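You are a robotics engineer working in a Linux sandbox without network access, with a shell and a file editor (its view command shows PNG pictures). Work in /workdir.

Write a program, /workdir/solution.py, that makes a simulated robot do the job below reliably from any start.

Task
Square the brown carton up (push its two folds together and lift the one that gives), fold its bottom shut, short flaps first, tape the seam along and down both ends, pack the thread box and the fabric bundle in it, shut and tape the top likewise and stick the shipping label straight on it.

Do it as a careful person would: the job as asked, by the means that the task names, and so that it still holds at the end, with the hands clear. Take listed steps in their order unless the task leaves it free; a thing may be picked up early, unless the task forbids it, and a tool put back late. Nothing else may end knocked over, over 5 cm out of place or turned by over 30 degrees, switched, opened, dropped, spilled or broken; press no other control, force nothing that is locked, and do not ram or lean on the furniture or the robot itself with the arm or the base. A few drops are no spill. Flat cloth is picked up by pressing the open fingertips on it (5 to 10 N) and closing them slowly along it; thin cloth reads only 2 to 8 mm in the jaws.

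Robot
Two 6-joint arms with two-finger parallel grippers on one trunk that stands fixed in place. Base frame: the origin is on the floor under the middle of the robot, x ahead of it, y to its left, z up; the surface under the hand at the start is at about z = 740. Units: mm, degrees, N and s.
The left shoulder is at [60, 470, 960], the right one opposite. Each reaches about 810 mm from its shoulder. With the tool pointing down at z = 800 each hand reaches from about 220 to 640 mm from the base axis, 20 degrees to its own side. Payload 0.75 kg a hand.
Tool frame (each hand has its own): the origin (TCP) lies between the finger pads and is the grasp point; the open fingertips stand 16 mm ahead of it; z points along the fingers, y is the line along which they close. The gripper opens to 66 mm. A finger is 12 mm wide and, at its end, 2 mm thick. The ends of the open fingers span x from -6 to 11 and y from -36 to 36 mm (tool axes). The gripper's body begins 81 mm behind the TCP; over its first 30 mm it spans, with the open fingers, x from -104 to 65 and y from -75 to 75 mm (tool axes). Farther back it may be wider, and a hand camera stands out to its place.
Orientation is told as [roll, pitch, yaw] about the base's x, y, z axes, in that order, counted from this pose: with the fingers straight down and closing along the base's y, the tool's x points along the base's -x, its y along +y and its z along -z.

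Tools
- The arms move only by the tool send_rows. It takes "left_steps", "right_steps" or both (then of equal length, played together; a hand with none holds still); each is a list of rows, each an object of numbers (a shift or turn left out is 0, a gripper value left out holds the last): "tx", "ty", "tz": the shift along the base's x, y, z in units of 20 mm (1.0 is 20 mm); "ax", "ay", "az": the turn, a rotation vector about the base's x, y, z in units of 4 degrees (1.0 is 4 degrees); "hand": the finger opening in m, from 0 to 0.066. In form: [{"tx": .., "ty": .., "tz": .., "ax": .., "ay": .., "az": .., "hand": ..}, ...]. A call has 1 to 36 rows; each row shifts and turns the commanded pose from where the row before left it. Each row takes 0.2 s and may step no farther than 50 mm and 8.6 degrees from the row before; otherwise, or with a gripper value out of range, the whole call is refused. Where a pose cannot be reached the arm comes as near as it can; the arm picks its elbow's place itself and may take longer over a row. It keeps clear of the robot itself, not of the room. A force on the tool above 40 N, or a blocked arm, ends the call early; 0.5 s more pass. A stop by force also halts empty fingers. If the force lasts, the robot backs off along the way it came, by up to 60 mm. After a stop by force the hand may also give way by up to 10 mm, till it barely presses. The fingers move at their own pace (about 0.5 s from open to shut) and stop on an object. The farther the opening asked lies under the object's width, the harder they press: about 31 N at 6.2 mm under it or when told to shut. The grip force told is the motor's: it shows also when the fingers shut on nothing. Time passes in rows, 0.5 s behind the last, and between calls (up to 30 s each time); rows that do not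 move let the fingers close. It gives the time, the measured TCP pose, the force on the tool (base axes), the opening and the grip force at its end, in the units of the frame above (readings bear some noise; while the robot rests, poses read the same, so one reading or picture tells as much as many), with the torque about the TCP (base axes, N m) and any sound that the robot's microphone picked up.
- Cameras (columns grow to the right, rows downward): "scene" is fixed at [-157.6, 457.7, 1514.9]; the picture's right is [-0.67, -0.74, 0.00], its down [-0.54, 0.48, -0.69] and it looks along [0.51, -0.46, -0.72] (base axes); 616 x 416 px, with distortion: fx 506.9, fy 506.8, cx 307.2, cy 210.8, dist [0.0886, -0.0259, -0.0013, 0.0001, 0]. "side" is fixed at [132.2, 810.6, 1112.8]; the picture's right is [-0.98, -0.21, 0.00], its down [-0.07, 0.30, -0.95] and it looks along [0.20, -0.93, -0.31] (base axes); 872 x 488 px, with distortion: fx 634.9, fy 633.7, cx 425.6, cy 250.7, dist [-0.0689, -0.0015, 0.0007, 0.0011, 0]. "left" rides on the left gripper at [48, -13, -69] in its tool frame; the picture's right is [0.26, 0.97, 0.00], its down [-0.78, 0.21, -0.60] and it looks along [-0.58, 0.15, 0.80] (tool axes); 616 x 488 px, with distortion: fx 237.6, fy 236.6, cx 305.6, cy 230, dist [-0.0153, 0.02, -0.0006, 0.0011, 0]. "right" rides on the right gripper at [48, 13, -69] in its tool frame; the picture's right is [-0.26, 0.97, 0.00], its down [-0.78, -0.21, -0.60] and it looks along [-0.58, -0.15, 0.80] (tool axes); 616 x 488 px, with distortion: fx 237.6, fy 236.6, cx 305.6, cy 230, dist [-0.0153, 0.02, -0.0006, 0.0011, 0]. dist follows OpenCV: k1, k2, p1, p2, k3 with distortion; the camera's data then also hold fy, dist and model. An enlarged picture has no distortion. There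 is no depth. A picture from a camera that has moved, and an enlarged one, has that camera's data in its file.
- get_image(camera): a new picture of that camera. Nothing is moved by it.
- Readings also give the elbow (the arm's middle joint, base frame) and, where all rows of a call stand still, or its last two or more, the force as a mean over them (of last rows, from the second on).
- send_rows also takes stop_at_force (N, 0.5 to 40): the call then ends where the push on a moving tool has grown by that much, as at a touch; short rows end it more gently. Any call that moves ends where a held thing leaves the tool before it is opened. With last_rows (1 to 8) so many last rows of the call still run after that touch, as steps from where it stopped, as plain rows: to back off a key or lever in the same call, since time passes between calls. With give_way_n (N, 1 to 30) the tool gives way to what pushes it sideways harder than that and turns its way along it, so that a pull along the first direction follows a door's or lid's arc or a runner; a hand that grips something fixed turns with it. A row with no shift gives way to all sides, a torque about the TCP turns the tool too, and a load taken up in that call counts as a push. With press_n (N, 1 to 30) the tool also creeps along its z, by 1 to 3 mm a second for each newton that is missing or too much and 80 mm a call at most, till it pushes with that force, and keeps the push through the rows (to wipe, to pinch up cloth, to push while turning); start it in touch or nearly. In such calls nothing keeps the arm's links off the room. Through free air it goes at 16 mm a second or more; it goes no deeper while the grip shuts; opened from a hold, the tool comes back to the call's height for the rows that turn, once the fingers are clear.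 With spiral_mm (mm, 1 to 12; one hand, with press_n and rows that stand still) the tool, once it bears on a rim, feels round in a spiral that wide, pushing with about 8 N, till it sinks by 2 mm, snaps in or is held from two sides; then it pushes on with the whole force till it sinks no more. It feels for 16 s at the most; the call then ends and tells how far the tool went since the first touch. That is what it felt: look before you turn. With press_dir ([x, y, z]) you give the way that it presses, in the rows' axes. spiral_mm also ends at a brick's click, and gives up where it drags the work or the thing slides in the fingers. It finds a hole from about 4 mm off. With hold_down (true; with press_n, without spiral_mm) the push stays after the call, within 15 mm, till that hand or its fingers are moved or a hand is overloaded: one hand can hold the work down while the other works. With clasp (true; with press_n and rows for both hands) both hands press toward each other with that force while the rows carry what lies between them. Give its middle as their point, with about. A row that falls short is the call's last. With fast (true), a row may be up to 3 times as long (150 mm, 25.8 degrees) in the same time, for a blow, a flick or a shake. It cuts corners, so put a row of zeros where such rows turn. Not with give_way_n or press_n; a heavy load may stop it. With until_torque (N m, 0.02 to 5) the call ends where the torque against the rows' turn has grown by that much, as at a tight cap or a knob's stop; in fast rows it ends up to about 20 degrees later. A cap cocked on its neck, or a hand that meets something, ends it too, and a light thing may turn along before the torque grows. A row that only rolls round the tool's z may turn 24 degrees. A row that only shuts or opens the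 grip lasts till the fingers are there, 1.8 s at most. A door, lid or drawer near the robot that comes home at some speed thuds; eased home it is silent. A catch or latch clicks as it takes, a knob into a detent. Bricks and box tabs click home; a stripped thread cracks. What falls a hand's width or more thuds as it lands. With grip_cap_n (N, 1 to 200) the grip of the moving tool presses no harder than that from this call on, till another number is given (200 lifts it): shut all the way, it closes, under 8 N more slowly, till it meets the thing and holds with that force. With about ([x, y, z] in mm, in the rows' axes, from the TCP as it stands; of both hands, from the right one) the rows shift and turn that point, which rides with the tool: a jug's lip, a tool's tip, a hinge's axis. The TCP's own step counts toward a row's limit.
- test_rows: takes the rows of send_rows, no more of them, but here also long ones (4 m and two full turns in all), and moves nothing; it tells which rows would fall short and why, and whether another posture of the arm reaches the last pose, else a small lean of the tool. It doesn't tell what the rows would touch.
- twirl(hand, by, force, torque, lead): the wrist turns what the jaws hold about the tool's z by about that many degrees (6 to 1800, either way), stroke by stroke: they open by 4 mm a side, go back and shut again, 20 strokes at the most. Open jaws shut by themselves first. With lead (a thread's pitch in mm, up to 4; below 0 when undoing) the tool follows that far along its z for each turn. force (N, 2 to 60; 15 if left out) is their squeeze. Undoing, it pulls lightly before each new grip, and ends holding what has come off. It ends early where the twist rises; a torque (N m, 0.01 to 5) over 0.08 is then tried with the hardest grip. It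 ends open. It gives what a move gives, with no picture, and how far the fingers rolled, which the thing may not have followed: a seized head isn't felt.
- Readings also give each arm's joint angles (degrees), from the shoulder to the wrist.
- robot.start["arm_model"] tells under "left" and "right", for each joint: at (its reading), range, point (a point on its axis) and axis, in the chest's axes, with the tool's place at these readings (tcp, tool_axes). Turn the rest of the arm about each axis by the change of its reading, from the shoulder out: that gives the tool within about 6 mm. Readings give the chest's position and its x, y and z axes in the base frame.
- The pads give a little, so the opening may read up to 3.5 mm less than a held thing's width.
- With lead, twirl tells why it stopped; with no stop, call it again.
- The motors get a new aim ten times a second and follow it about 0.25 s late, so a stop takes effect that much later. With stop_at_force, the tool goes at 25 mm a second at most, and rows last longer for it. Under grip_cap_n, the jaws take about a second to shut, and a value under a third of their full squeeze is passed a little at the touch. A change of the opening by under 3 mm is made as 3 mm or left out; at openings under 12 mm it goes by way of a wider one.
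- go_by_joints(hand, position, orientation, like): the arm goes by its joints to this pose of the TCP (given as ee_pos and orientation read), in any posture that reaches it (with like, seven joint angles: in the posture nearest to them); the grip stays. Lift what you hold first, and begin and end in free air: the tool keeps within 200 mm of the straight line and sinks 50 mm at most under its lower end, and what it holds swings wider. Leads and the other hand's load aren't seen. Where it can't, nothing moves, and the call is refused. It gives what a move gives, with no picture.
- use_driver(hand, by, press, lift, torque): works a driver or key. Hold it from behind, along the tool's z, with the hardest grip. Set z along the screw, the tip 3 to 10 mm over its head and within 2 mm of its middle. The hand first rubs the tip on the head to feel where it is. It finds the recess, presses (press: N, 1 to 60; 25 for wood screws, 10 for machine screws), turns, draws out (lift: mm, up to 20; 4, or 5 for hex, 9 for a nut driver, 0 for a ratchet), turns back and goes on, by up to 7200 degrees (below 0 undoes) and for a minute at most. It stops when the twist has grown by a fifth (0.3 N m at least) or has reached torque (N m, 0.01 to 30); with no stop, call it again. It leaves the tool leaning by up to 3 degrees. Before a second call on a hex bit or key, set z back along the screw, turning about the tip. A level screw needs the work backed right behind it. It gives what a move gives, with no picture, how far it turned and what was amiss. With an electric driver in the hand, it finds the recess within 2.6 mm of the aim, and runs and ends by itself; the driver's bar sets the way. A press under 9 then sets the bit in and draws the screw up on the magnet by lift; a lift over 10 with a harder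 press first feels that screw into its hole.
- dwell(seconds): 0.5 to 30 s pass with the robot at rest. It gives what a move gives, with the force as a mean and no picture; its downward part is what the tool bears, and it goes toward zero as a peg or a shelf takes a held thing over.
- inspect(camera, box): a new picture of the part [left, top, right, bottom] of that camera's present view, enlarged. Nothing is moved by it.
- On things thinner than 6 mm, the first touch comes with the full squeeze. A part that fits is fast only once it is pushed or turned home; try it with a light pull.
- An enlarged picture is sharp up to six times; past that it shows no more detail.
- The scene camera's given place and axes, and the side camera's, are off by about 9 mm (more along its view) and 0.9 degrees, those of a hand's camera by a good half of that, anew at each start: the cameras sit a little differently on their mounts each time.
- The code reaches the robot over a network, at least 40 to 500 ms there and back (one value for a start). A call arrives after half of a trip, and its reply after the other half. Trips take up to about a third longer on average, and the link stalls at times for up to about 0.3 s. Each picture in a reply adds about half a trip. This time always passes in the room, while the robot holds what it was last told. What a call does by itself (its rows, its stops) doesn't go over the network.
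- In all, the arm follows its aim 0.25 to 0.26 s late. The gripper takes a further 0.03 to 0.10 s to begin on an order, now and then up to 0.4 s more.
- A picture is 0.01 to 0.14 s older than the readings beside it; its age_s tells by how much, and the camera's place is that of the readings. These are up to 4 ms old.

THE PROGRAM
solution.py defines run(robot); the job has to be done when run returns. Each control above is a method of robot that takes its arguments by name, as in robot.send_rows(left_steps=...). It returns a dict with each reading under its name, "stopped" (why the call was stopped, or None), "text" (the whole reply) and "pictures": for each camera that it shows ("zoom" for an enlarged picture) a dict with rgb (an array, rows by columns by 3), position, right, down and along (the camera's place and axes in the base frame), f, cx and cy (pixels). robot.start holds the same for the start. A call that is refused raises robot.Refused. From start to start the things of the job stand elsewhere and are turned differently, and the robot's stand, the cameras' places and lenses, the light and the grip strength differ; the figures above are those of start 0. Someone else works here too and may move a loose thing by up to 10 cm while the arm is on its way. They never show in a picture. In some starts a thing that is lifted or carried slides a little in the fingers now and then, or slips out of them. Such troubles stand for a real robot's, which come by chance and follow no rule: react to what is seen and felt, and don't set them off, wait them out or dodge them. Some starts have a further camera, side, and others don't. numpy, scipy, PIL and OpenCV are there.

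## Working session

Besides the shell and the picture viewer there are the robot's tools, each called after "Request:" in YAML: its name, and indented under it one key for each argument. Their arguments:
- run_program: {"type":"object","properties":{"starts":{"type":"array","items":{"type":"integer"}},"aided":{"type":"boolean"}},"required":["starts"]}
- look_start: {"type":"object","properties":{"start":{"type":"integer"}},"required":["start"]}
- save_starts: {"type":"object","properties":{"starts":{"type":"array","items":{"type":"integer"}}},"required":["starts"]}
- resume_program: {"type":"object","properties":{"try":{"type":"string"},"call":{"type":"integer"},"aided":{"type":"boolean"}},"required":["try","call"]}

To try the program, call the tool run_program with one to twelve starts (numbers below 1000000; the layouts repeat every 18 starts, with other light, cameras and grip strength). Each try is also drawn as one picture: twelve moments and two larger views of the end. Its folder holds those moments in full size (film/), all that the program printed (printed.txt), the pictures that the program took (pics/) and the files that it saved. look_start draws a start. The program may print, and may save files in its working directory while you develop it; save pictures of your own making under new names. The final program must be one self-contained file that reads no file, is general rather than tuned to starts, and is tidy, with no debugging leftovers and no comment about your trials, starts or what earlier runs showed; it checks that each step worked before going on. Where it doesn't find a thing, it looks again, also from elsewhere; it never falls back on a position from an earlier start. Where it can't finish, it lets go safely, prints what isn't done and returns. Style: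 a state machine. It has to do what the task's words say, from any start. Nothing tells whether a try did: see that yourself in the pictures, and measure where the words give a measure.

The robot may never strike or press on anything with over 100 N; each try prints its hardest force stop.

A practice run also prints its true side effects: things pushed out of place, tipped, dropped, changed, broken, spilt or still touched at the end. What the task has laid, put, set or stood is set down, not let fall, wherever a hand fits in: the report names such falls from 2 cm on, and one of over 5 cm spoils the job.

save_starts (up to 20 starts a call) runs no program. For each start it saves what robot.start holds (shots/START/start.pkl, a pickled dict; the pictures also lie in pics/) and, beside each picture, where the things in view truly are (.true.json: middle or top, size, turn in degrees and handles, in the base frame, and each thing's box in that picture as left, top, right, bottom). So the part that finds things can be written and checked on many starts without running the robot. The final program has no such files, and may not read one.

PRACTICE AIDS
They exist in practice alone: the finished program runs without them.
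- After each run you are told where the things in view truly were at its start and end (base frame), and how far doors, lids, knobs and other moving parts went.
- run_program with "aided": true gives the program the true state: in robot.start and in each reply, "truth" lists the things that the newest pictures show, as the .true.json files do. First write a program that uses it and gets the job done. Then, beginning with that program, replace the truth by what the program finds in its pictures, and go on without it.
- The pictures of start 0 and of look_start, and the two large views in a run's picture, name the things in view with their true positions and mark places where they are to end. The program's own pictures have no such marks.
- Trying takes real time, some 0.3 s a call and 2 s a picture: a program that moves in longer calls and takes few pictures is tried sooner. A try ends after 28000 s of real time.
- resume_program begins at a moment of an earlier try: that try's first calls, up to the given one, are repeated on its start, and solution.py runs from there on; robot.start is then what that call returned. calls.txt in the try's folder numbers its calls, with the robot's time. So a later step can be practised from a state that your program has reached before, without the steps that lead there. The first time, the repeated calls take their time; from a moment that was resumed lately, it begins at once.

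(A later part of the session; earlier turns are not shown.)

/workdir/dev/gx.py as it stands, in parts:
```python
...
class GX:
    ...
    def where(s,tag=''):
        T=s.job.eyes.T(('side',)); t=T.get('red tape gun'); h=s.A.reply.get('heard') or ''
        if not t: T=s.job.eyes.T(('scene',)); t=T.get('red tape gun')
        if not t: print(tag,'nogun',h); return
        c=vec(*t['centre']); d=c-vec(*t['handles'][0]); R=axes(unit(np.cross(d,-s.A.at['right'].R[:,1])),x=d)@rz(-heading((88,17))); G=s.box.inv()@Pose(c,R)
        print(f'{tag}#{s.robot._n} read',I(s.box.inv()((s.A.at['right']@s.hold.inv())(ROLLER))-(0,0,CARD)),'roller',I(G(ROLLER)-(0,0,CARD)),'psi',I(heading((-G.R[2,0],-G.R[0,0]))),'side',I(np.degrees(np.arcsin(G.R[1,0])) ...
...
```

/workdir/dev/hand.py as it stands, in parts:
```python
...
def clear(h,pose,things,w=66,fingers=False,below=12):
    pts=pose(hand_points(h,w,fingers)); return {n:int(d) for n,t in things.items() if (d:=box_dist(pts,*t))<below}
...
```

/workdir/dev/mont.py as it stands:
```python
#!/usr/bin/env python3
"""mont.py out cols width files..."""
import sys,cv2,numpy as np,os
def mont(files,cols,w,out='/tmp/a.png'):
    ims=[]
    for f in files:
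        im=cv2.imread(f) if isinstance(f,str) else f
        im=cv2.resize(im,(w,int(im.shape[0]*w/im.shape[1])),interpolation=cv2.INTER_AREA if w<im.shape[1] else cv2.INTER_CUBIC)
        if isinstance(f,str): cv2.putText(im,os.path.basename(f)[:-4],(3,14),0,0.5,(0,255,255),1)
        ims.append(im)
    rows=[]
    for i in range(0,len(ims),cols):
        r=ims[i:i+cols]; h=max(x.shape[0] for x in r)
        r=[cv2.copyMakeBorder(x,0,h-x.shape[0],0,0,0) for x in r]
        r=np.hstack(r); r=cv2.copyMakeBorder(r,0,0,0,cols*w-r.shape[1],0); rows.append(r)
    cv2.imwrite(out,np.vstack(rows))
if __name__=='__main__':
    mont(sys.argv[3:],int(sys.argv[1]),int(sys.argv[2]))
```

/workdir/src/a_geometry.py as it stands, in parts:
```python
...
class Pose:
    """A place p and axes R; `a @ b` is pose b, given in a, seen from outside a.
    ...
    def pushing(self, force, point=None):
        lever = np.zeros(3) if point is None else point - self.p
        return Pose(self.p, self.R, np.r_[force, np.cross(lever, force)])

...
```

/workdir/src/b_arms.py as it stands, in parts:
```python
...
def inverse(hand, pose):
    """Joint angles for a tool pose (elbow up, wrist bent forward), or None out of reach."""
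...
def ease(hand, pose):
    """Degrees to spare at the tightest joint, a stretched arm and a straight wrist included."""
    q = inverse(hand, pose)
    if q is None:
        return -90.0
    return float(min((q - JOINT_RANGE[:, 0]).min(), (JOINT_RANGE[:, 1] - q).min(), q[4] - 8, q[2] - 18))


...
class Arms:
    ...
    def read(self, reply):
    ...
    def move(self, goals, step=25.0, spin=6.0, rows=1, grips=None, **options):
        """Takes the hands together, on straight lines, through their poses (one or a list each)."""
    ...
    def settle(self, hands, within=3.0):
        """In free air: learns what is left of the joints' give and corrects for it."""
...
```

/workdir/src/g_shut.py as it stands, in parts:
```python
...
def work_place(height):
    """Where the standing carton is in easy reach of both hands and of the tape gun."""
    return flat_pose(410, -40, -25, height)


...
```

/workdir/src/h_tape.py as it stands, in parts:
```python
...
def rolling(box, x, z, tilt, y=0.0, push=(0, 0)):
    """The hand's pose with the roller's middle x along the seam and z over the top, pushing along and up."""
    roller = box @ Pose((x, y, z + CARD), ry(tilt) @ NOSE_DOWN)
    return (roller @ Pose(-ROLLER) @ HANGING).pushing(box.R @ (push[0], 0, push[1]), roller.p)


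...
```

```bash
cd /workdir; cat src/i_pack.py src/j_label.py; cat dev/ex.py dev/te.py dev/gx.py dev/last.sh
```

```text
# ---------------------------------------------------------------- turning over and packing

def carry(job, holds, way, what):
    """Both hands take what they hold through the poses of its way."""
    job.must(job.arms.move({h: [pose @ holds[h] for pose in way] for h in HANDS}, step=14, spin=4), what)


def tipping(start, goal, reach, stand):
    """The way of a carton's middle while it is tipped by 90 degrees, near side up, just over the table.

    It reaches so far ahead of its middle, and stands so far under it.
    """
    way = []
    for angle in np.arange(0, 91, 7.5):
        pose = start.toward(goal, angle / 90) @ Pose(R=ry(angle))
        pose.p[2] = TABLE + reach * sin(angle) + stand * cos(angle) + 15
        way.append(pose)
    return way + [way[-1].shifted(-17 * EZ)]


def stand_up(job, lying, span, reach, stand, goal):
    """Stands the lying carton up by the two upright flaps at its near end."""
    arms = job.arms
    holds = {h: Pose((-107, SIDE[h] * (span + CARD / 2), 12), axes((cos(22), 0, -sin(22)), x=-EZ))
             .turned(-SIDE[h] * 16 * EZ, vec(-HEIGHT / 2, SIDE[h] * span, 0)) for h in HANDS}
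    astride = {h: (lying @ holds[h]).shifted(lying.R @ (0, -SIDE[h] * 12, 0)) for h in HANDS}
    arms.travel({h: p.shifted(-60 * p.R[:, 2]) for h, p in astride.items()}, grips=dict.fromkeys(HANDS, WIDE))
    job.note("before")
    job.must(arms.move({h: [astride[h], lying @ holds[h]] for h in HANDS}, step=10), "met something at the flaps")
    arms.grip(dict.fromkeys(HANDS, 0), rows=5)
    job.note("pinched")
    job.must(min(arms.opening.values()) > 1, "missed a flap")
    carry(job, holds, tipping(lying, goal, reach, stand), "could not stand the carton up")
    job.note("stood")
    arms.grip(dict.fromkeys(HANDS, 50))
    arms.shift({h: 55 * EZ + 10 * SIDE[h] * goal.R[:, 1] for h in HANDS})


def turn_over(job):
    """Clasps the carton between the open hands and lays it on its far end."""
    arms = job.arms
    box, _ = job.eyes.carton()
    middle = box.shifted(-HEIGHT / 2 * EZ)

    def clasp(hand, gap=0.0):
        side, slant = SIDE[hand], {"left": 28, "right": 10}[hand]
        return tool((-42, side * (HALF[1] + CARD + gap), 4),
                    axes((sin(slant), -side * cos(slant), 0), x=-vec(cos(slant), side * sin(slant), 0)))

    def squeezed(hand, pose):
        return (pose @ clasp(hand)).pushing(-9 * SIDE[hand] * pose.R[:, 1])

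    arms.travel({h: middle @ clasp(h, 35) for h in HANDS}, grips=dict.fromkeys(HANDS, 56))
    job.note("beside")
    job.must(arms.move({h: [middle @ clasp(h), squeezed(h, middle)] for h in HANDS}, step=8), "could not clasp the carton")
    job.note("clasped")
    way = tipping(middle, flat_pose(450, -30, -3), HEIGHT / 2 + CARD, HALF[0] + CARD)
    for pose, angle in zip(way, np.arange(0, 91, 7.5)):
        pose.p[2] = TABLE + (HALF[0] + CARD) * sin(angle) + (HEIGHT / 2 + FLAP * (angle < 90)) * cos(angle) + 18
    way[-1] = way[-2].shifted(-20 * EZ)
    job.must(arms.move({h: [squeezed(h, pose) for pose in way] for h in HANDS}, step=12, spin=4), "could not tip the carton")
    job.note("tipped")
    arms.move({h: [way[-1] @ clasp(h), way[-1] @ clasp(h, 35)] for h in HANDS}, step=10)
    return stand_on_bottom


def stand_on_bottom(job):
    lying = job.eyes.lying_box()
    stand_up(job, lying, HALF[1], HEIGHT / 2 + CARD, HALF[0] + CARD, flat_pose(415, -30, -8))
    job.end = "top"
    return place_carton


GOODS = {"thread box": ("left", vec(125, 52, 44)), "fabric bundle": ("right", vec(130, 54, 38))}


def pack(job):
    """Lays the next of the goods into the carton, lengthwise against the wall across from the hand."""
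    arms = job.arms
    name = next((n for n in GOODS if n not in job.packed), None)
    if name is None:
        return fold_short_flaps
    hand, size = GOODS[name]
    side = SIDE[hand]
    box, _ = job.eyes.carton()
    hold = tool((0, 0, size[2] - 21), leaning(-EX, 12, -EX))
    thing = job.eyes.goods(name)
    if thing.R[:, 0] @ (thing.p - shoulder(hand)) < 0:
        thing = thing @ Pose(R=rz(180))
    arms.travel({hand: (thing @ hold).shifted(45 * EZ)}, grips={hand: WIDE})
    job.must(arms.move({hand: thing @ hold}, step=8), "met something at the " + name)
    arms.grip({hand: 0}, rows=5)
    job.note("gripped")
    job.must(arms.opening[hand] > 35, "missed the " + name)
    arms.carry(hand, 1.0)

    def inside(across, height, tilt):
        """The thing's underside so far across, and its lower edge so high over the floor."""
        lift = CARD - HEIGHT + height + size[1] / 2 * sin(tilt)
        return box @ Pose((-3, -side * across, lift), rx(-side * tilt)) @ hold

    arms.travel({hand: inside(0, 195, 10)}, margin=55)
    job.note("over")
    job.must(arms.move({hand: [inside(5, 95, 12), inside(42, 55, 20)]}, step=12), "could not get into the carton")
    job.must(arms.move({hand: inside(44, 8, 20)}, step=8), "could not lay the " + name + " down")
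    job.note("in")
    arms.carry(hand, 0)
    arms.grip({hand: size[1] + 10})
    job.note("let go")
    arms.move({hand: [inside(32, 50, 20), inside(5, 110, 12), inside(0, 170, 10)]}, step=12)
    job.packed.append(name)
    return pack
# ---------------------------------------------------------------- the label

LABEL = vec(114, 76)  # its frame has its origin in its middle and x from the end that stands out of the feeder


def label_hold(slant, camera):
    """The left tool in the label's frame: the fingers over and under its free end."""
    ahead = rz(slant) @ (cos(25), 0, -sin(25))
    return tool((19 - LABEL[0] / 2, 0, 0), axes(ahead, x=camera * rz(slant) @ EY))


def label_place(box):
    return box @ Pose((0, 30, CARD))


def take_label(job):
    """Pinches the end of the label that stands out and draws it off the feeder."""
    arms = job.arms
    box, _ = job.eyes.carton()
    label = job.eyes.label()

    def merit(hold):
        poses = [label @ hold, (label @ hold).shifted(label.R @ (-110, 0, 30)), label_place(box) @ hold]
        return min(25, *(ease("left", p) for p in poses)) - abs(heading(hold.R[:, 2])) / 3

    hold = max((label_hold(s, c) for s in range(-30, 31, 10) for c in (1, -1)), key=merit)
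    print("hold", I(heading(hold.R[:, 2])), I(hold.R[1, 0]), merit(hold))
    grip = label @ hold
    arms.travel({"left": grip.shifted(label.R @ (-50, 0, 8))}, grips={"left": 36})
    job.note("before")
    job.must(arms.move({"left": grip}, step=6), "met something at the label")
    arms.grip({"left": 0})
    job.note("pinched")
    arms.shift({"left": label.R @ (-50, 0, 6)}, step=6)
    job.note("half")
    arms.shift({"left": label.R @ (-50, 0, 25)}, step=8)
    job.note("drawn")
    arms.shift({"left": 70 * EZ})
    job.note("up")
    job.label_hold = hold
    return None
"""experiment helpers on top of src/"""
import sys,glob,os,pickle,time
sys.path.insert(0,'/workdir/dev')
for f in sorted(glob.glob('/workdir/src/*.py')): exec(compile(open(f).read(),f,'exec'))
import xl
from xl import Rec,log,zoom,brief
np.set_printoptions(precision=1,suppress=True,linewidth=170)
def I(v): return ' '.join(str(int(round(x))) for x in np.ravel(v))
def show(A,tag='',hands=HANDS):
    t=f"{tag}#{getattr(A.robot,'_n','')}"
    for h in hands: t+=f" | {h[0]} tip {I(A.tip(h))} lead {I(A.lead(h))} F {I(A.force[h])} g{A.opening[h]:.0f}"
    print(t)
def truth(A,tag='',cams=('side',),extra=()):
    T={}
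    for c in cams:
        for t in A.robot.get_image(camera=c).get('truth',[]): T[t['name']]=t
    brief({'truth':list(T.values())},'   T '+tag)
    for n,t in T.items():
        if any(e in n for e in extra): print('     ',{k:v for k,v in t.items() if k not in('box','shut_open','moves')})
    return T
def startno(): return int(os.getcwd().split('start')[-1])
def wall(T):
    for n in('left wall','right wall'):
        if 'brown carton '+n in T: return T['brown carton '+n]['now']
    return 180-T['brown carton back wall']['now']
def lean(h,t,x): return axes((0,-SIDE[h]*sin(t),-cos(t)),x=x)
def tube(T):
    """carton pose from truth: x along long side (left wall +), y front->back, z to the top flaps; skew"""
    g=lambda n: vec(*T['brown carton'+n]['centre']) if 'brown carton'+n in T else None
    f,b,l,r=g(''),g(' back wall'),g(' left wall'),g(' right wall')
    c=(f+b)/2 if f is not None and b is not None else (l+r)/2
    y=unit(b-f) if f is not None and b is not None else None
    x=unit(l-r) if l is not None and r is not None else unit(l-c) if l is not None else unit(c-r)
    z=unit(np.cross(x,y)); return Pose(c,axes(z,x=x))
def tb(A,tag,cams=('scene','side')):
    T={}
    for c in cams:
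        for t in A.robot.get_image(camera=c).get('truth',[]): T[t['name']]=t
    s=' '.join(''.join(w[0] for w in n.replace('back','k').split()[2:])+f"={t['now']:.0f}" for n,t in sorted(T.items()) if n.startswith('brown carton') and 'now' in t and (abs(t['now'])>1.5))
    try: B=tube(T); print('   T',tag,'c',I(B.p),'x',I(100*B.R[:,0]),'z',I(100*B.R[:,2]),s); T['B']=B
    except Exception as e: print('   T',tag,s,'nopose')
    return T
def gunpose(A,T,tag=''):
    """gun pose from truth (centre, handle point) and the closing axis; returns it and the tool's pose in it"""
    t=T.get('red tape gun')
    if t is None: print('     no gun'); return None,None
    c=vec(*t['centre']); d=c-vec(*t['handles'][0]); y=-A.at['right'].R[:,1]
    z=unit(np.cross(d,y)); R=axes(z,x=d)@rz(-heading((88,17))); G=Pose(c,R); H=G.inv()@A.at['right']
    print('     gun',tag,'roller',I(G(ROLLER)),'x',I(100*R[:,0]),'z',I(100*R[:,2]),'tilt',t['tilt'],'tcp in gun',I(H.p),'alpha',I(heading((-H.R[2,2],H.R[0,2]))),'twist',I(np.degrees(np.arcsin(H.R[0,1]))))
    return G,H
_play=Arms.play; _init=Arms.__init__
def _rec_play(s,*a,**k):
    r=_play(s,*a,**k); tp=lambda p:(p.p,p.R,p.push)
    with open('/workdir/dev/aims2.pkl','ab') as f: f.write(pickle.dumps((s.reply['t'],{h:s.at[h].p for h in HANDS},{h:(tp(s.aim[h]),tp(d.told),tp(d.bias),tp(d.give),d.q,d.trend,d.weight,d.weight_at) for h,d in s.drives.items()})))
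    return r
def _rec_init(s,robot):
    _init(s,robot); t=robot.start['t']; best=None
    if t>1 and os.path.exists('/workdir/dev/aims2.pkl'):
        f=open('/workdir/dev/aims2.pkl','rb')
        while True:
            try: e=pickle.load(f)
            except Exception: break
            d=max(np.linalg.norm(e[1][h]-s.at[h].p) for h in HANDS); sc=abs(e[0]-t)+d
            if abs(e[0]-t)<12 and d<6 and (best is None or sc<=best[0]): best=(sc,e)
        if best:
            for h,d in s.drives.items():
                v=best[1][2][h]; s.aim[h],d.told,d.bias,d.give=[Pose(*x) for x in v[:4]]; d.q,d.trend=v[4:6]
                if len(v)>6: d.weight,d.weight_at=v[6:8]
        print('aim restored',best and round(best[0],1))
Arms.play=_rec_play; Arms.__init__=_rec_init
exec(compile(open('/workdir/dev/te.py').read(),'te.py','exec'))
"""truth-based eyes + dev runner"""
class TruthEyes:
    def __init__(s,robot,arms): s.robot,s.arms=robot,arms; s.cams=('scene','side') if 'side' in robot.start.get('pictures',{'side':0}) or robot.start['t']>1 else ('scene',)
    def T(s,cams=None):
        T={}
        for c in cams or s.cams:
            try:
                for t in s.robot.get_image(camera=c).get('truth',[]): T[t['name']]=t
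            except s.robot.Refused: s.cams=('scene',)
        s.last=T; return T
    def park(s,c):
        g={}
        for h in HANDS:
            d=unit((-.35,.55*SIDE[h],.76)); g[h]=tool(c+270*d,axes(-d,x=-EZ))
        s.arms.travel(g,grips=dict.fromkeys(HANDS,WIDE))
    def lying_box(s):
        B=tube(s.T()); print('   T lying',I(B.p),I(100*B.R[:,2])); z=B.R[:,2]*np.sign(B.R[0,2])
        s.arms.obstacle=(flat_pose(*B.p[:2],heading(z)),vec(127,80,217)); s.park(B.p+(0,0,30))
        return flat_pose(*B.p[:2],heading(z),B.p[2])
    def label(s):
        t=s.thing('shipping label'); return flat_pose(*t['centre'][:2],t['yaw']+90,t['centre'][2])
    def goods(s,name):
        t=s.thing(name); return flat_pose(*t['centre'][:2],t['yaw'])
    def carton(s,tag='carton',cams=None):
        T=s.T(cams); B=tube(T); end='top' if B.R[2,2]>0 else 'bottom'
        yaw=wrap(B.yaw+45,180)-45
        H=Pose(B.p+(0,0,50.5),rz(yaw)); ang={}
        for n,t in T.items():
            if n.endswith(end+' flap'):
                q=H.inv()(t['pivot']); ang[('left' if q[1]>0 else 'right') if abs(q[1])>40 else ('far' if q[0]>0 else 'near')]=t['now']
        print('   T',tag,I(H.p),'yaw',I(yaw),'tilt',I(np.degrees(np.arccos(abs(B.R[2,2])))),' '.join(f'{k}={v:.0f}' for k,v in sorted(ang.items())),'wall',I(wall(T)))
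        for k in FLAPS: ang.setdefault(k,90. if ang and min(ang.values())>85 else 0.)
        if tag=='carton':
            op=min(ang.values())<80; out=max(0,-min(ang['left'],ang['right']))
            s.arms.obstacle=(flat_pose(*H.p[:2],yaw),vec(110,80+76*sin(out),H.p[2]-TABLE+(76 if op else 4)))
            if not 15<s.arms.opening['right']<30: s.park(H.p)
        return H,ang
    def thing(s,name):
        for c in s.cams+('right','left'):
            T=s.T((c,))
            if name in T: return T[name]
        import json
        for f in glob.glob(f'/workdir/shots/{startno()%18}/pics/*.true.json'):
            for t in json.load(open(f))['things']:
                if t['name']==name: print('   (layout value for',name+')'); return t
    def gun_lying(s):
        t=s.thing('red tape gun'); return flat_pose(*t['centre'][:2],t['yaw'],769)
    def gun_hold(s):
        G,H=gunpose(s.arms,s.T()); return H
class DevJob:
    def __init__(s,robot,**kw):
        s.robot=robot; s.arms=Arms(robot); s.eyes=TruthEyes(robot,s.arms); s.end='bottom'; s.look=(); s.packed=[]; s.gun_home=None; s.shots=(); s.__dict__.update(kw)
    def must(s,ok,what):
        if not ok: raise Trouble(what)
    def note(s,tag):
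        show(s.arms,tag)
        if s.look is True or tag in s.look:
            try: H,_=s.eyes.carton('',('scene',) if not 15<s.arms.opening['right']<30 else None)
            except Exception as e: H=Pose((410,-40,880)); print('   no carton',e)
            G=None
            if s.arms.opening['right']>15 and s.arms.opening['right']<30 and 'red tape gun' in s.eyes.last:
                G,_=gunpose(s.arms,s.eyes.last); print('       roller in H',I(H.inv()(G(ROLLER))-(0,0,3.5)))
            if tag in s.shots:
                if G is None: zoom(s.robot,'scene',H.p+(0,0,20),380)
                else: zoom(s.robot,'side',G(ROLLER),220)
def go(robot,first,until,**kw):
    log(); robot=Rec(robot); job=DevJob(robot,**kw); st=globals()[first]
    try:
        while st and st.__name__!=until: print('==',st.__name__,'#',robot._n); st=st(job)
    except Trouble as t: show(job.arms,'TROUBLE '+str(t)); zoom(robot,'scene',(410,-40,880),450)
    except Exception: import traceback; print(traceback.format_exc()[-600:])
    return job
for _n in 'take_gun turn_over pack take_label'.split():
    if _n not in globals(): exec(f'def {_n}(job): return None')
exec(open('/workdir/dev/ex.py').read())
class GX:
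    def __init__(s,robot):
        log(); s.robot=Rec(robot); s.job=DevJob(s.robot); s.A=s.job.arms; s.box,_=s.job.eyes.carton(); s.hold=Pose((-54,-18,-13),gun_hold(48).R)
    def P(s,x,z,t,y=0,fx=0,fz=0): return (s.box@Pose((x,y,z+CARD),ry(t)@NOSE_DOWN)@Pose(-ROLLER)@s.hold).pushing(s.box.R@(fx,0,fz),s.box((x,y,z+CARD)))
    def where(s,tag=''):
        T=s.job.eyes.T(('side',)); t=T.get('red tape gun'); h=s.A.reply.get('heard') or ''
        if not t: T=s.job.eyes.T(('scene',)); t=T.get('red tape gun')
        if not t: print(tag,'nogun',h); return
        c=vec(*t['centre']); d=c-vec(*t['handles'][0]); R=axes(unit(np.cross(d,-s.A.at['right'].R[:,1])),x=d)@rz(-heading((88,17))); G=s.box.inv()@Pose(c,R)
        print(f'{tag}#{s.robot._n} read',I(s.box.inv()((s.A.at['right']@s.hold.inv())(ROLLER))-(0,0,CARD)),'roller',I(G(ROLLER)-(0,0,CARD)),'psi',I(heading((-G.R[2,0],-G.R[0,0]))),'side',I(np.degrees(np.arcsin(G.R[1,0]))),'F',I(s.box.R.T@s.A.force['right']),h)
    def go(s,*pts,step=6,spin=3,tag='',look=True,**k):
        ok=s.A.move({'right':[s.P(*p) for p in pts]},step=step,spin=spin,**k)
        if look: s.where(f'{tag}{pts[-1]}')
        return ok
    def shot(s,p,size=220,cam='side'): zoom(s.robot,cam,s.box(p),size)
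_R=Rec.__getattr__
#!/bin/bash
# last.sh [cols width pattern:count ...] prints the newest log and builds /tmp/a.png
d=$(ls -d /workdir/runs/* | tail -1); echo $d; cat $d/log.txt
if [ -n "$1" ]; then c=$1; w=$2; shift 2; f=""; for p in "$@"; do f="$f $(ls $d/pics/*${p%%:*}.png 2>/dev/null | tail -${p##*:})"; done; rm -f /tmp/a.png; python3 /workdir/dev/mont.py $c $w $f 2>/dev/null; fi
```

```bash
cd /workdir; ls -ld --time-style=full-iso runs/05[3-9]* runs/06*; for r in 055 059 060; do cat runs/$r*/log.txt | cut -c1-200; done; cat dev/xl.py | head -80
```

```text
drwxr-xr-x 4 agent agent 4096 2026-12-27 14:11:14.753148623 +0000 runs/053_start0
drwxr-xr-x 4 agent agent 4096 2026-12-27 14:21:20.285121429 +0000 runs/054_start0
drwxr-xr-x 4 agent agent 4096 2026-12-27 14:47:40.557050461 +0000 runs/055_start0
drwxr-xr-x 4 agent agent 4096 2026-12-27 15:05:56.557001241 +0000 runs/056_start0
drwxr-xr-x 4 agent agent 4096 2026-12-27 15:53:38.456872716 +0000 runs/057_start0
drwxr-xr-x 4 agent agent 4096 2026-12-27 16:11:58.692823306 +0000 runs/058_start0
drwxr-xr-x 4 agent agent 4096 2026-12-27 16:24:16.968790151 +0000 runs/059_start0
drwxr-xr-x 4 agent agent 4096 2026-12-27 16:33:21.436765699 +0000 runs/060_start0
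aim restored 0.5
== tape_seam # 0
   T carton 420 -35 916 yaw -25 tilt 0 far=90 left=90 near=90 right=90 wall 87
ready#5 | l tip 367 -16 919 lead -1 -2 4 F 0 -1 18 g66 | r tip 542 -67 1089 lead 0 -1 -1 F -17 -14 -14 g22
  !! 6 ['heardrip']
on far#6 | l tip 369 -15 919 lead -3 -3 4 F -2 4 18 g66 | r tip 523 -55 1086 lead 1 -3 2 F 24 12 4 g22
  !! 7 ['heardrip']
far top#7 | l tip 370 -14 919 lead -5 -4 4 F -3 4 18 g66 | r tip 518 -53 1099 lead 6 -6 2 F -11 -16 -14 g22
   T  420 -35 916 yaw -25 tilt 0 far=90 left=90 near=90 right=90 wall 87
     gun  roller 532 -78 911 x 27 -10 -96 z -42 -91 -2 tilt 91 tcp in gun -57 -17 -11 alpha 49 twist -3
       roller in H 120 9 -9
  !! 10 ['heardrip']
  !! 11 ['heardrip, rip']
mid#11 | l tip 368 -15 919 lead -2 -3 4 F 0 3 17 g66 | r tip 421 -9 1120 lead 3 -2 -2 F 12 12 12 g22
side#16 | l tip 444 14 924 lead 0 1 -4 F 10 -5 27 g66 | r tip 420 -9 1120 lead 5 -2 -2 F 6 7 7 g22
  !! 17 ['heardrip, rip, rip']
  !! 18 ['heardrip']
  !! 19 ['heardrip']
edge#19 | l tip 438 11 924 lead 6 4 -3 F -1 0 24 g66 | r tip 213 89 1047 lead -10 5 -1 F -5 -1 -2 g24
   T  420 -34 916 yaw -25 tilt 0 far=90 left=90 near=90 right=90 wall 87
     gun  roller 308 14 898 x 66 -35 -67 z -46 -89 1 tilt 91 tcp in gun -58 -21 -11 alpha 48 twist 7
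       roller in H -121 -4 -22
wall#22 | l tip 438 11 924 lead 6 4 -3 F -1 0 24 g66 | r tip 213 90 1034 lead -10 5 -2 F -6 6 2 g24
   T  420 -34 916 yaw -25 tilt 0 far=90 left=90 near=90 right=90 wall 87
     gun  roller 308 15 885 x 66 -35 -67 z -46 -89 1 tilt 91 tcp in gun -58 -20 -11 alpha 47 twist 7
       roller in H -122 -3 -35
  !! 25 ['heardrip']
wall#25 | l tip 438 11 924 lead 6 4 -3 F -2 1 24 g66 | r tip 213 90 1020 lead -11 5 -2 F -7 7 1 g24
   T  420 -34 916 yaw -25 tilt 0 far=90 left=90 near=90 right=90 wall 87
     gun  roller 308 15 871 x 66 -35 -67 z -46 -89 0 tilt 91 tcp in gun -58 -20 -11 alpha 47 twist 8
       roller in H -122 -3 -49
wall#28 | l tip 437 11 924 lead 6 4 -3 F -1 1 25 g66 | r tip 213 90 1006 lead -11 4 -2 F -6 6 2 g24
   T  420 -34 916 yaw -25 tilt 0 far=90 left=90 near=90 right=90 wall 87
     gun  roller 307 15 856 x 65 -35 -67 z -47 -88 1 tilt 91 tcp in gun -58 -21 -10 alpha 47 twist 8
       roller in H -123 -3 -64
  !! 31 ['heardsnap']
cut#31 | l tip 437 11 923 lead 7 5 -3 F -1 -1 25 g66 | r tip 247 76 1034 lead -9 2 0 F -4 21 -4 g24
   T  420 -34 916 yaw -25 tilt 0 far=90 left=90 near=90 right=90 wall 88
     gun  roller 305 19 860 x 49 -26 -83 z -45 -89 1 tilt 91 tcp in gun -58 -21 -11 alpha 47 twist 8
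       roller in H -127 -2 -60
== return_gun # 37
over#40 | l tip 468 63 993 lead -2 -2 -3 F 7 -5 -3 g66 | r tip 391 -381 910 lead 0 -1 -2 F -11 -3 -5 g22
down#42 | l tip 468 63 995 lead -2 -2 -5 F 7 -5 -2 g66 | r tip 327 -391 750 lead -3 -2 -5 F 2 -1 16 g22
   T  420 -36 916 yaw -25 tilt 0 far=90 left=90 near=90 right=90 wall 87
     gun  roller 521 -397 769 x 99 14 0 z 0 0 100 tilt 0 tcp in gun -52 -18 -3 alpha 5 twist 1
       roller in H 244 -285 -151
laid#48 | l tip 468 63 996 lead -2 -2 -6 F 6 -3 -2 g66 | r tip 317 -393 874 lead 1 -1 1 F -1 0 -8 g50
   T  420 -36 916 yaw -25 tilt 0 far=90 left=90 near=90 right=90 wall 87
aim restored 0.3
== fold_long_flaps # 0
   T carton 412 -37 842 yaw -27 tilt 0 far=69 left=-21 near=68 right=-32 wall 87
above#8 | l tip 344 100 884 lead -1 2 -1 F -2 4 6 g66 | r tip 418 -25 882 lead 0 0 0 F -10 -12 0 g66
down#10 | l tip 388 78 884 lead 0 1 -1 F -4 6 5 g2 | r tip 420 -23 823 lead -2 -2 -4 F 2 2 7 g66
B55#11 | l tip 365 33 867 lead -1 -1 -3 F -2 9 8 g2 | r tip 419 -24 822 lead -1 -1 -3 F 1 1 5 g66
B75#13 | l tip 362 26 863 lead 1 2 -4 F 0 9 7 g2 | r tip 393 -174 945 lead 0 0 0 F 2 3 6 g0
A90#15 | l tip 365 30 861 lead -3 -1 -3 F 0 10 6 g3 | r tip 442 -78 848 lead -1 0 -2 F -8 -10 13 g0
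   T  416 -29 842 yaw -22 tilt 0 far=90 left=64 near=90 right=90 wall 88
left out#20 | l tip 313 54 872 lead 0 0 2 F 2 -11 -8 g20 | r tip 443 -77 848 lead -1 -1 -2 F -5 -7 13 g0
   T  416 -28 842 yaw -22 tilt 0 far=90 left=35 near=90 right=90 wall 88
held#24 | l tip 361 -23 845 lead 1 3 4 F -3 3 16 g66 | r tip 423 -113 914 lead 0 0 2 F 11 9 -2 g0
   T  416 -29 842 yaw -22 tilt 0 far=90 left=90 near=90 right=90 wall 88
== take_gun # 27
gripped#33 | l tip 361 -23 845 lead 1 4 4 F 1 -2 16 g66 | r tip 329 -392 745 lead 0 1 2 F -1 -1 7 g22
up#35 | l tip 360 -23 845 lead 2 4 4 F 0 -1 16 g66 | r tip 329 -390 976 lead 0 -1 1 F 0 0 -11 g22
== tape_seam # 35
   T carton 416 -29 842 yaw -22 tilt 0 far=90 left=90 near=90 right=90 wall 88
ready#40 | l tip 360 -23 845 lead 2 4 4 F 0 0 17 g66 | r tip 549 -59 1000 lead 1 1 -1 F -16 -11 -8 g22
  !! 41 ['heardrip']
on far#41 | l tip 363 -21 845 lead -1 2 4 F -1 3 16 g66 | r tip 523 -43 995 lead 9 -8 4 F 24 11 -3 g23
  !! 42 ['heardrip']
far top#42 | l tip 364 -21 845 lead -2 2 4 F 0 2 17 g66 | r tip 511 -39 1019 lead 10 -7 7 F 20 9 -4 g23
   T  416 -29 842 yaw -22 tilt 0 far=90 left=90 near=90 right=90 wall 88
     gun  roller 525 -80 834 x 28 -15 -95 z -37 -93 4 tilt 87 tcp in gun -55 -18 -15 alpha 46 twist -6
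       roller in H 120 -6 -12
  !! 45 ['heardrip']
mid#46 | l tip 361 -23 845 lead 1 3 4 F 0 2 17 g66 | r tip 415 -4 1043 lead 3 0 1 F 12 11 8 g22
side#51 | l tip 437 22 850 lead -1 1 -4 F -2 3 25 g66 | r tip 414 -5 1043 lead 5 0 1 F 6 6 4 g22
  !! 52 ['heardsnap']
edge#54 | l tip 431 18 849 lead 5 5 -3 F 2 -2 26 g66 | r tip 207 79 973 lead -16 8 -1 F -3 -11 -3 g23
wall#55 | l tip 431 18 849 lead 6 5 -3 F 4 -2 27 g66 | r tip 208 79 935 lead -17 8 -1 F -5 3 2 g23
   T  416 -29 842 yaw -22 tilt 0 far=90 left=90 near=90 right=90 wall 88
     gun  roller 271 -39 797 x 53 -57 -63 z -62 -77 17 tilt 88 tcp in gun -54 -19 -15 alpha 31 twist 8
       roller in H -130 -64 -49
cut#60 | l tip 430 18 849 lead 6 5 -3 F -1 0 27 g66 | r tip 284 53 971 lead 5 -5 -13 F 0 14 3 g22
TROUBLE the tape is not cut#60 | l tip 430 18 849 lead 6 5 -3 F -1 0 27 g66 | r tip 284 53 971 lead 5 -5 -13 F 0 14 3 g22
aim restored 0.3
   T carton 416 -29 842 yaw -22 tilt 0 far=90 left=90 near=90 right=90 wall 88
ready#3 read 138 -1 -33 roller 136 -9 -32 psi -11 side -2 F -11 -17 -9 
  !! 5 ['heardrip']
(120.5, -33, -11, 0, -8)#6 read 102 3 -37 roller 118 -4 -36 psi -14 side -2 F 17 20 -2 rip
  !! 7 ['heardrip']
(120.5, -6, -15, 0, -9)#8 read 101 2 -14 roller 120 -5 -12 psi -18 side -2 F 18 19 0 rip
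(120.5, -2, -15)#10 read 115 0 -6 roller 120 -9 -7 psi -16 side -2 F -1 -1 -12 
(100, 15, -15)#12 read 100 1 12 roller 101 -8 11 psi -15 side -2 F 11 20 1 
  !! 13 ['heardrip']
(98, 12, -15, 0, 0, -9)#14 read 99 -1 11 roller 101 -10 10 psi -16 side -2 F 6 11 3 rip
(75, 12, -15, 0, -2, -9)#18 read 69 -2 11 roller 71 -11 10 psi -15 side -2 F 9 14 8 
  !! 19 ['heardsnap, rip']
(50, 12, -15, 0, -2, -9)#20 read 43 0 11 roller 46 -11 10 psi -15 side -2 F 7 14 8 snap, rip
(25, 12, -15, 0, -2, -9)#22 read 18 -1 11 roller 20 -12 10 psi -15 side -2 F 6 14 8 
(0, 12, -15, 0, -2, -9)#24 read -6 -1 11 roller -2 -11 10 psi -15 side -2 F 5 13 9 
"""exploration helpers (dev only)"""
import numpy as np, cv2, json
from scipy.spatial.transform import Rotation as Rot
np.set_printoptions(precision=1,suppress=True,linewidth=160)
R0=np.diag([-1.,1,-1])
def rpy2R(o): return Rot.from_euler('xyz',o,degrees=True).as_matrix()@R0
def R2rpy(R): return Rot.from_matrix(R@R0).as_euler('xyz',degrees=True)
def rv(v): return Rot.from_rotvec(np.radians(np.array(v,float))).as_matrix()
def unit(v): v=np.array(v,float); return v/np.linalg.norm(v)
def frame(z,y=None,x=None):
    z=unit(z)
    if y is not None:
        y=np.array(y,float); y=unit(y-z*(y@z)); x=np.cross(y,z)
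    else:
        x=np.array(x,float); x=unit(x-z*(x@z)); y=np.cross(z,x)
    return np.c_[x,y,z]
class X:
    def __init__(s,robot,cmd=None):
        s.r=robot; s.last=robot.start
        s.cmd={h:[np.array(s.last[h+'_ee_pos'],float),rpy2R(s.last[h+'_orientation'])] for h in('left','right')}
        if cmd: s.cmd=cmd
    def pose(s,h): return np.array(s.last[h+'_ee_pos'],float),rpy2R(s.last[h+'_orientation'])
    def show(s,tag=''):
        o=s.last
        for h in('left','right'):
            print(tag,h[0],'t',o.get('t'),'p',o[h+'_ee_pos'],'cmd',s.cmd[h][0],'o',o[h+'_orientation'],R2rpy(s.cmd[h][1]),'F',o[h+'_ft_force'],'g',o[h+'_grip_width'],o[h+'_grasp_force'],o['stopped'] or '')
    def rows(s,h,p,R,n,hand=None):
        p0,Ra=s.cmd[h]
        p=p0 if p is None else np.array(p,float); R=Ra if R is None else R
        d=(p-p0)/n/20; w=np.degrees(Rot.from_matrix(R@Ra.T).as_rotvec())/n/4
        row=dict(tx=d[0],ty=d[1],tz=d[2],ax=w[0],ay=w[1],az=w[2])
        row={k:float(v) for k,v in row.items()}
        if hand is not None: row['hand']=hand/1000
        s.cmd[h]=[p,R]
        return [dict(row) for _ in range(n)]
    def need(s,h,p,R,step,turn):
        p0,Ra=s.cmd[h]
        a=0 if p is None else np.linalg.norm(np.array(p)-p0)/step
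        b=0 if R is None else np.degrees(Rot.from_matrix(R@Ra.T).magnitude())/turn
        return max(1,int(np.ceil(max(a,b))))
    def move(s,left=None,right=None,step=30,turn=6,n=None,quiet=False,**kw):
        t={h:(tuple(v)+(None,None))[:3] for h,v in(('left',left),('right',right)) if v is not None}
        n=n or max(s.need(h,v[0],v[1],step,turn) for h,v in t.items())
        rows={h:s.rows(h,v[0],v[1],n,v[2]) for h,v in t.items()}
        for i in range(0,n,36):
            s.last=s.r.send_rows(**{h+'_steps':v[i:i+36] for h,v in rows.items()},**kw)
            if s.last['stopped']: break
        if not quiet: s.show()
        return s.last
    def truth(s,cam='scene',names=None):
        o=s.r.get_image(camera=cam)
        for t in o.get('truth',[]):
            if names is None or any(n in t['name'] for n in names):
                print('   T',t['name'].replace('brown carton','C'),{k:v for k,v in t.items() if k in('centre','top','yaw','tilt','now','pivot')})
        return o
def project(pic,P):
    d=np.atleast_2d(np.array(P,float))-pic['position']
    u=d@pic['right']/(d@pic['along']); v=d@pic['down']/(d@pic['along'])
    if 'dist' in pic:
        k1,k2,p1,p2,k3=pic['dist']; r2=u*u+v*v; g=1+k1*r2+k2*r2*r2+k3*r2**3
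        u,v=u*g+2*p1*u*v+p2*(r2+2*u*u), v*g+p1*(r2+2*v*v)+2*p2*u*v
    return np.c_[pic['f']*u+pic['cx'],pic.get('fy',pic['f'])*v+pic['cy']]
def zoom(robot,cam,P,size):
    pic=robot.start['pictures'].get(cam) if cam in('scene','side') else None
    pic=pic or robot.get_image(camera=cam)['pictures'][cam]
    c=project(pic,P)[0]; s=size*pic['f']/((np.array(P)-pic['position'])@pic['along'])
    H,W=pic['rgb'].shape[:2]; sx=s*W/H
    return robot.inspect(camera=cam,box=[int(max(0,c[0]-sx/2)),int(max(0,c[1]-s/2)),int(min(W,c[0]+sx/2)),int(min(H,c[1]+s/2))])
import sys
def log():
    sys.stdout=open('log.txt','w',buffering=1)
def tip2tcp(tip,R): return np.array(tip,float)-16*R[:,2]
def brief(o,tag=''):
    s=tag
    for t in o.get('truth',[]):
        n=t['name']
        if n=='brown carton': s+=f" C{t['centre']} yaw{t['yaw']} tilt{t['tilt']}"
        elif n.startswith('brown carton') and 'now' in t: s+=' '+''.join(w[0] for w in n.split()[2:])+('K' if 'back' in n else '')+f"={t['now']:.0f}"
    print(s)
import pickle
```

```bash
cd /workdir; cat > solution.py <<'EOF'
exec(open('/workdir/dev/gx.py').read())
def run(robot):
    g=GX(robot); A=g.A
    def P(x,z,t,roll,fz=0,y=0):
        r=g.box@Pose((x,y,z+CARD),rx(roll)@ry(t)@NOSE_DOWN)
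        return (r@Pose(-ROLLER)@g.hold).pushing(g.box.R@(-2*(fz!=0),0,fz),r.p)
    A.move({'right':[P(140,30,-15,0),P(98,30,-15,0)]},step=12)
    for roll,f in ((2,6),(2,4),(2,9),(0,9),(0,13),(-1.5,13),(4,9),(6,9),(8,9)):
        y=8 if roll<=2 else 4
        A.move({'right':P(95,28,-15,roll,0,y)},step=15); A.settle(['right'])
        A.sounds.clear()
        A.move({'right':[P(95,12,-15,roll,0,y),P(94,12,-15,roll,-f,y)]},step=6)
        s=list(A.sounds)+['|']; A.sounds.clear()
        A.move({'right':P(20,12,-15,roll,-f,y)},step=8)
        g.where(f'roll {roll} f {f} {s+A.sounds}')
        A.move({'right':[P(20,12,-15,roll,0,y),P(25,55,10,roll,0,y)]},step=12)
EOF
```

```text
(no output)
```

Request:
resume_program:
  try: "059_start0"
  call: 308
  aided: true

```text
start 0: the program ran to its end; ended at 601 s after 53 calls; force stops 1, the hardest at 40 N; side effects: mo carton back top is still touched; mo carton front top is still touched; mo gun is still touched; picture: runs/061_start0/film.png
truly, at the start (base frame, mm): brown carton middle [345.0, 10.0, 742.0], turned -90.0 degrees; thread box middle [261.0, 295.0, 762.0], turned -78.0 degrees; brown carton inside top [300.0, 10.0, 818.0], turned -90.0 degrees; fabric bundle middle [465.0, -490.0, 759.0], turned 2.0 degrees; shipping label middle [485.0, 275.0, 815.0], turned -90.0 degrees; label feeder middle [511.0, 275.0, 777.0], turned -90.0 degrees; brown carton back wall middle [345.0, -140.0, 751.0], turned to 178.0 degrees (shut 90.0, open 0.0); brown carton back bottom flap middle [256.0, -140.0, 751.0], turned to 0.0 degrees (shut 90.0, open 0.0); brown carton back top flap middle [434.0, -140.0, 751.0], turned to 0.0 degrees (shut 90.0, open 0.0); brown carton left top flap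 middle [430.0, 40.0, 748.0], turned to 0.0 degrees (shut 90.0, open 0.0); brown carton front bottom flap middle [256.0, 10.0, 742.0], turned to 0.0 degrees (shut 90.0, open 0.0); brown carton left wall middle [345.0, 40.0, 748.0], turned to 2.0 degrees (shut 90.0, open 0.0); brown carton front top flap middle [434.0, 10.0, 742.0], turned to 0.0 degrees (shut 90.0, open 0.0); brown carton left bottom flap middle [260.0, 40.0, 748.0], turned to 0.0 degrees (shut 90.0, open 0.0); red tape gun middle [374.0, -366.0, 769.0], turned 10.0 degrees; leaflet middle [704.0, -65.0, 873.0], turned -90.0 degrees
truly, at the end (base frame, mm): brown carton middle [389.0, -101.0, 792.0], turned 158.0 degrees; shipping label middle [485.0, 275.0, 815.0], turned -90.0 degrees; brown carton right top flap middle [352.0, -2.0, 839.0], turned to 89.9 degrees (shut 90.0, open 0.0); brown carton front top flap middle [403.0, -66.0, 843.0], turned to 90.2 degrees (shut 90.0, open 0.0); brown carton right wall middle [316.0, 12.0, 792.0], turned to 87.9 degrees (shut 90.0, open 0.0); brown carton back top flap middle [427.0, 8.0, 843.0], turned to 90.1 degrees (shut 90.0, open 0.0); red tape gun middle [499.0, -88.0, 1032.0], turned 155.0 degrees; brown carton back wall middle [442.0, 43.0, 792.0], turned to 92.1 degrees (shut 90.0, open 0.0); brown carton left top flap middle [478.0, -56.0, 839.0], turned to 89.9 degrees (shut 90.0, open 0.0); brown carton back bottom flap middle [427.0, 8.0, 742.0], turned to 90.0 degrees (shut 90.0, open 0.0); brown carton left bottom flap middle [478.0, -56.0, 745.0], turned to 89.7 degrees (shut 90.0, open 0.0); brown carton left wall middle [514.0, -69.0, 792.0], turned to 87.9 degrees (shut 90.0, open 0.0); leaflet middle [704.0, -65.0, 873.0], turned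 -90.0 degrees; label feeder middle [511.0, 275.0, 777.0], turned -90.0 degrees
truly, parts that move: brown carton back wall turns from 90 (shut) to 0 (open) degrees: 178 at the start, 92.1 to 178 on the way, 92.1 at the end; brown carton back bottom flap turns from 90 (shut) to 0 (open) degrees: 0 at the start, 0 to 90 on the way, 90 at the end; brown carton back top flap turns from 90 (shut) to 0 (open) degrees: 0 at the start, 0 to 90.3 on the way, 90.1 at the end; brown carton left top flap turns from 90 (shut) to 0 (open) degrees: 0 at the start, 0 to 90 on the way, 89.9 at the end; brown carton front bottom flap turns from 90 (shut) to 0 (open) degrees: 0 at the start, 0 to 0 on the way, 0 at the end; brown carton left wall turns from 90 (shut) to 0 (open) degrees: 2 at the start, 2 to 87.9 on the way, 87.9 at the end; brown carton front top flap turns from 90 (shut) to 0 (open) degrees: 0 at the start, 0 to 90.3 on the way, 90.2 at the end; brown carton left bottom flap turns from 90 (shut) to 0 (open) degrees: 0 at the start, 0 to 89.7 on the way, 89.7 at the end
```

```bash
cd /workdir; dev/last.sh | grep -v '!!' | cut -c1-200
```

```text
/workdir/runs/061_start0
aim restored 0.3
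   T carton 416 -29 842 yaw -22 tilt 0 far=90 left=90 near=90 right=90 wall 88
roll 2 f 6 ['rip', '|', 'rip', 'rip']#7 read 13 9 10 roller 10 0 11 psi -13 side 0 F 7 16 6 rip, rip
roll 2 f 4 ['|']#13 read 11 7 10 roller 10 -3 11 psi -14 side -1 F 6 16 2 
roll 2 f 9 ['snap', 'rip', '|', 'rip', 'rip']#18 read 12 5 10 roller 11 -5 11 psi -14 side -1 F 7 16 7 rip, rip
roll 0 f 9 ['snap', 'rip', '|', 'rip', 'rip']#23 read 14 4 10 roller 13 -4 11 psi -14 side -3 F 6 15 6 rip, rip
roll 0 f 13 ['snap', 'rip', '|', 'rip', 'rip']#28 read 14 3 9 roller 13 -8 11 psi -14 side -3 F 6 14 10 rip, rip
roll -1.5 f 13 ['snap', 'rip', '|', 'rip', 'rip']#33 read 16 6 13 roller 20 -9 11 psi -16 side -6 F 6 14 9 rip, rip
roll 4 f 9 ['|', 'rip', 'snap', 'rip']#38 read 11 5 14 roller 9 -13 11 psi -13 side -1 F 6 16 3 rip, snap, rip
roll 6 f 9 ['snap', 'rip', '|', 'rip']#45 read 17 1 14 roller 17 -20 10 psi -15 side 0 F 7 12 10 rip
roll 8 f 9 ['|']#52 read 16 0 14 roller 19 -24 10 psi -15 side 0 F 6 13 7 
```

```bash
cd /workdir; cat dev/hand.py | head -60; cat > /tmp/t1.py <<'EOF'
import glob
for f in sorted(glob.glob('/workdir/src/*.py')): exec(compile(open(f).read(),f,'exec'))
np.set_printoptions(precision=0,suppress=True,linewidth=170)
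end=HALF[0]+CARD+12
for H in (916.5,842):
  box=work_place(H)
  for psi in (-45,-55,-65,-75,-85):
    for z in (-6,-50):
        P=rolling(box,-end,z,psi); q=inverse('right',P); pts=P(HAND_OUTLINE)
        print(H,psi,z,'tcp',P.p,'q',q,'ease',round(ease('right',P)),'low',pts[pts[:,2].argmin()], 'minx',pts[pts[:,0].argmin()])
  for psi in (0,-8,-15):
        P=rolling(box,end,-33,psi); print(' far',psi,P.p,inverse('right',P))
EOF
python3 /tmp/t1.py
```

```text
"""rough hand model + offline clearance checks (dev)"""
def hand_boxes(h,w=66):
    s=-SIDE[h]
    P=[block((-28,-75,-106),(25,75,-84)), block((-25,-28,-200),(25,28,-105)), block((-104,-22,-128),(-62,22,-81)), block((-65,-8,-135),(-20,8,-110)),
       block((44,s*13-9,-84),(65,s*13+9,-64)), block((20,-6,-110),(56,6,-80))]
    for k in(1,-1):
        P.append(np.array([(x,k*(w/2+y),z) for x,y,z in[(-4,0,16),(4,0,16),(-4,2,16),(4,2,16),(-14,0,-45),(18,0,-45),(-14,28,-45),(18,28,-45)]]))
        P.append(block((-14,min(k*w/2,k*(w/2+28)),-86),(18,max(k*w/2,k*(w/2+28)),-45)))
    return P
def hand_points(h,w=66,fingers=True):
    out=[]
    for P in hand_boxes(h,w)[:None if fingers else 6]:
        for i in range(8):
            for j in range(i+1,8):
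                n=max(2,int(np.linalg.norm(P[i]-P[j])/12)); out.append(np.linspace(P[i],P[j],n))
    return np.vstack(out)
def box_dist(pts,F,lo,hi):
    q=F.inv()(pts); d=np.maximum(np.array(lo)-q,q-np.array(hi)); return (np.linalg.norm(np.maximum(d,0),axis=1)+np.minimum(d.max(1),0)).min()
def panels(H,a=0,b=0,near=0,far=0):
    """H: long hinge level frame"""
    return {'Awall':(H,(-108,-78.5,-101),(108,-75,0)),'Bwall':(H,(-108,75,-101),(108,78.5,0)),'nwall':(H,(-108.5,-75,-101),(-105,75,-3)),'fwall':(H,(105,-75,-101),(108.5,75,-3)),
     'A':(H@Pose((0,-75,0),rx(-a)),(-102,-3.5,0),(102,0,76)),'B':(H@Pose((0,75,0),rx(b)),(-102,0,0),(102,3.5,76)),
     'n':(H@Pose((-105,0,-4),ry(near)),(-3.5,-72,0),(0,72,77)),'f':(H@Pose((105,0,-4),ry(-far)),(0,-72,0),(3.5,72,77))}
def clear(h,pose,things,w=66,fingers=False,below=12):
    pts=pose(hand_points(h,w,fingers)); return {n:int(d) for n,t in things.items() if (d:=box_dist(pts,*t))<below}
def hands_apart(L,R,wl=66,wr=66):
    from scipy.spatial import cKDTree
    return int(cKDTree(L(hand_points('left',wl))).query(R(hand_points('right',wr)))[0].min())
def qrange(h,poses):
    q=[inverse(h,p) for p in poses]
    if any(a is None for a in q): return 'OUT '+''.join('x' if a is None else '.' for a in q)
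    q=np.degrees(np.unwrap(np.radians(np.array(q)),axis=0))
    return f'sh<{q[:,1].max():.0f} el>{q[:,2].min():.0f} q4 {q[:,3].min():.0f}..{q[:,3].max():.0f} q5 {q[:,4].min():.0f}..{q[:,4].max():.0f} q6 {q[:,5].min():.0f}..{q[:,5].max():.0f}'
def gunparts(G): return {'handle':(G,(-153,-27,-16),(-23,-7,16)),'roll':(G,(-17,-44,-24),(89,63,24)),'plate':(G,(-30,-62,-29),(153,30,25))}
def arm_points(h,pose):
    q=inverse(h,pose); u,f,l=links(h,q); e=shoulder(h)+u@UPPER_ARM; w=e+f[:,0]*FOREARM
    return np.vstack([np.linspace(e,w,12),np.linspace(w,pose((0,0,-110)),5)])
916.5 -45 -6 tcp [ 202.   71. 1075.] q [ 91.  22.  75. -58.  65.  26.] ease 48 low [ 191.   84. 1039.] minx [  22.   21. 1178.]
916.5 -45 -50 tcp [ 202.   71. 1031.] q [ 91.  23.  81. -62.  61.  33.] ease 47 low [191.  84. 995.] minx [  22.   21. 1134.]
916.5 -55 -6 tcp [ 178.   83. 1053.] q [ 96.  27.  74. -67.  70.  29.] ease 43 low [ 174.   92. 1015.] minx [ -16.   39. 1129.]
916.5 -55 -50 tcp [ 178.   83. 1009.] q [ 96.  30.  79. -70.  67.  36.] ease 40 low [174.  92. 971.] minx [ -16.   39. 1085.]
916.5 -65 -6 tcp [ 158.   92. 1026.] q [ 99.  34.  73. -75.  75.  30.] ease 36 low [ 60.  55. 977.] minx [ -46.   52. 1074.]
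916.5 -65 -50 tcp [158.  92. 982.] q [ 99.  37.  76. -77.  73.  37.] ease 33 low [ 60.  55. 933.] minx [ -46.   52. 1030.]
916.5 -75 -6 tcp [143.  99. 996.] q [102.  41.  72. -82.  80.  31.] ease 29 low [ 54.  58. 935.] minx [ -67.   62. 1014.]
916.5 -75 -50 tcp [143.  99. 952.] q [102.  45.  73. -83.  79.  37.] ease 25 low [ 54.  58. 891.] minx [-67.  62. 970.]
916.5 -85 -6 tcp [132. 104. 963.] q [103.  48.  70. -89.  85.  31.] ease 22 low [ 54.  58. 893.] minx [-77.  67. 951.]
916.5 -85 -50 tcp [132. 104. 919.] q [103.  53.  70. -89.  84.  36.] ease 17 low [ 54.  58. 849.] minx [-77.  67. 907.]
 far 0 [ 554.  -93. 1082.] [ 30.  32.  48.  25.  65. -38.]
 far -8 [ 529.  -81. 1085.] [ 35.  25.  60.  17.  56. -38.]
 far -15 [ 507.  -71. 1084.] [ 40.  21.  68.   9.  48. -34.]
842 -45 -6 tcp [ 202.   71. 1001.] q [ 91.  25.  84. -64.  58.  38.] ease 45 low [191.  84. 964.] minx [  22.   21. 1103.]
842 -45 -50 tcp [202.  71. 957.] q [ 91.  29.  88. -68.  56.  46.] ease 41 low [191.  84. 920.] minx [  22.   21. 1059.]
842 -55 -6 tcp [178.  83. 978.] q [ 96.  32.  81. -72.  66.  41.] ease 38 low [174.  92. 940.] minx [ -16.   39. 1054.]
842 -55 -50 tcp [178.  83. 934.] q [ 96.  36.  84. -75.  64.  47.] ease 34 low [174.  92. 896.] minx [ -16.   39. 1010.]
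842 -65 -6 tcp [158.  92. 952.] q [ 99.  40.  78. -78.  73.  41.] ease 30 low [ 60.  55. 903.] minx [-46.  52. 999.]
842 -65 -50 tcp [158.  92. 908.] q [ 99.  44.  79. -80.  71.  47.] ease 26 low [ 60.  55. 859.] minx [-46.  52. 955.]
842 -75 -6 tcp [143.  99. 921.] q [102.  48.  73. -84.  79.  40.] ease 22 low [ 54.  58. 861.] minx [-67.  62. 939.]
842 -75 -50 tcp [143.  99. 877.] q [102.  53.  73. -85.  78.  45.] ease 17 low [ 54.  58. 817.] minx [-67.  62. 895.]
842 -85 -6 tcp [132. 104. 889.] q [103.  57.  69. -89.  84.  38.] ease 13 low [ 54.  58. 818.] minx [-77.  67. 876.]
842 -85 -50 tcp [132. 104. 845.] q [103.  63.  66. -90.  84.  42.] ease 7 low [ 54.  58. 774.] minx [-77.  67. 832.]
 far 0 [ 554.  -93. 1008.] [ 30.  32.  64.  29.  52. -46.]
 far -8 [ 529.  -81. 1011.] [ 35.  26.  73.  21.  43. -44.]
 far -15 [ 507.  -71. 1010.] [ 40.  22.  80.  11.  35. -38.]
```

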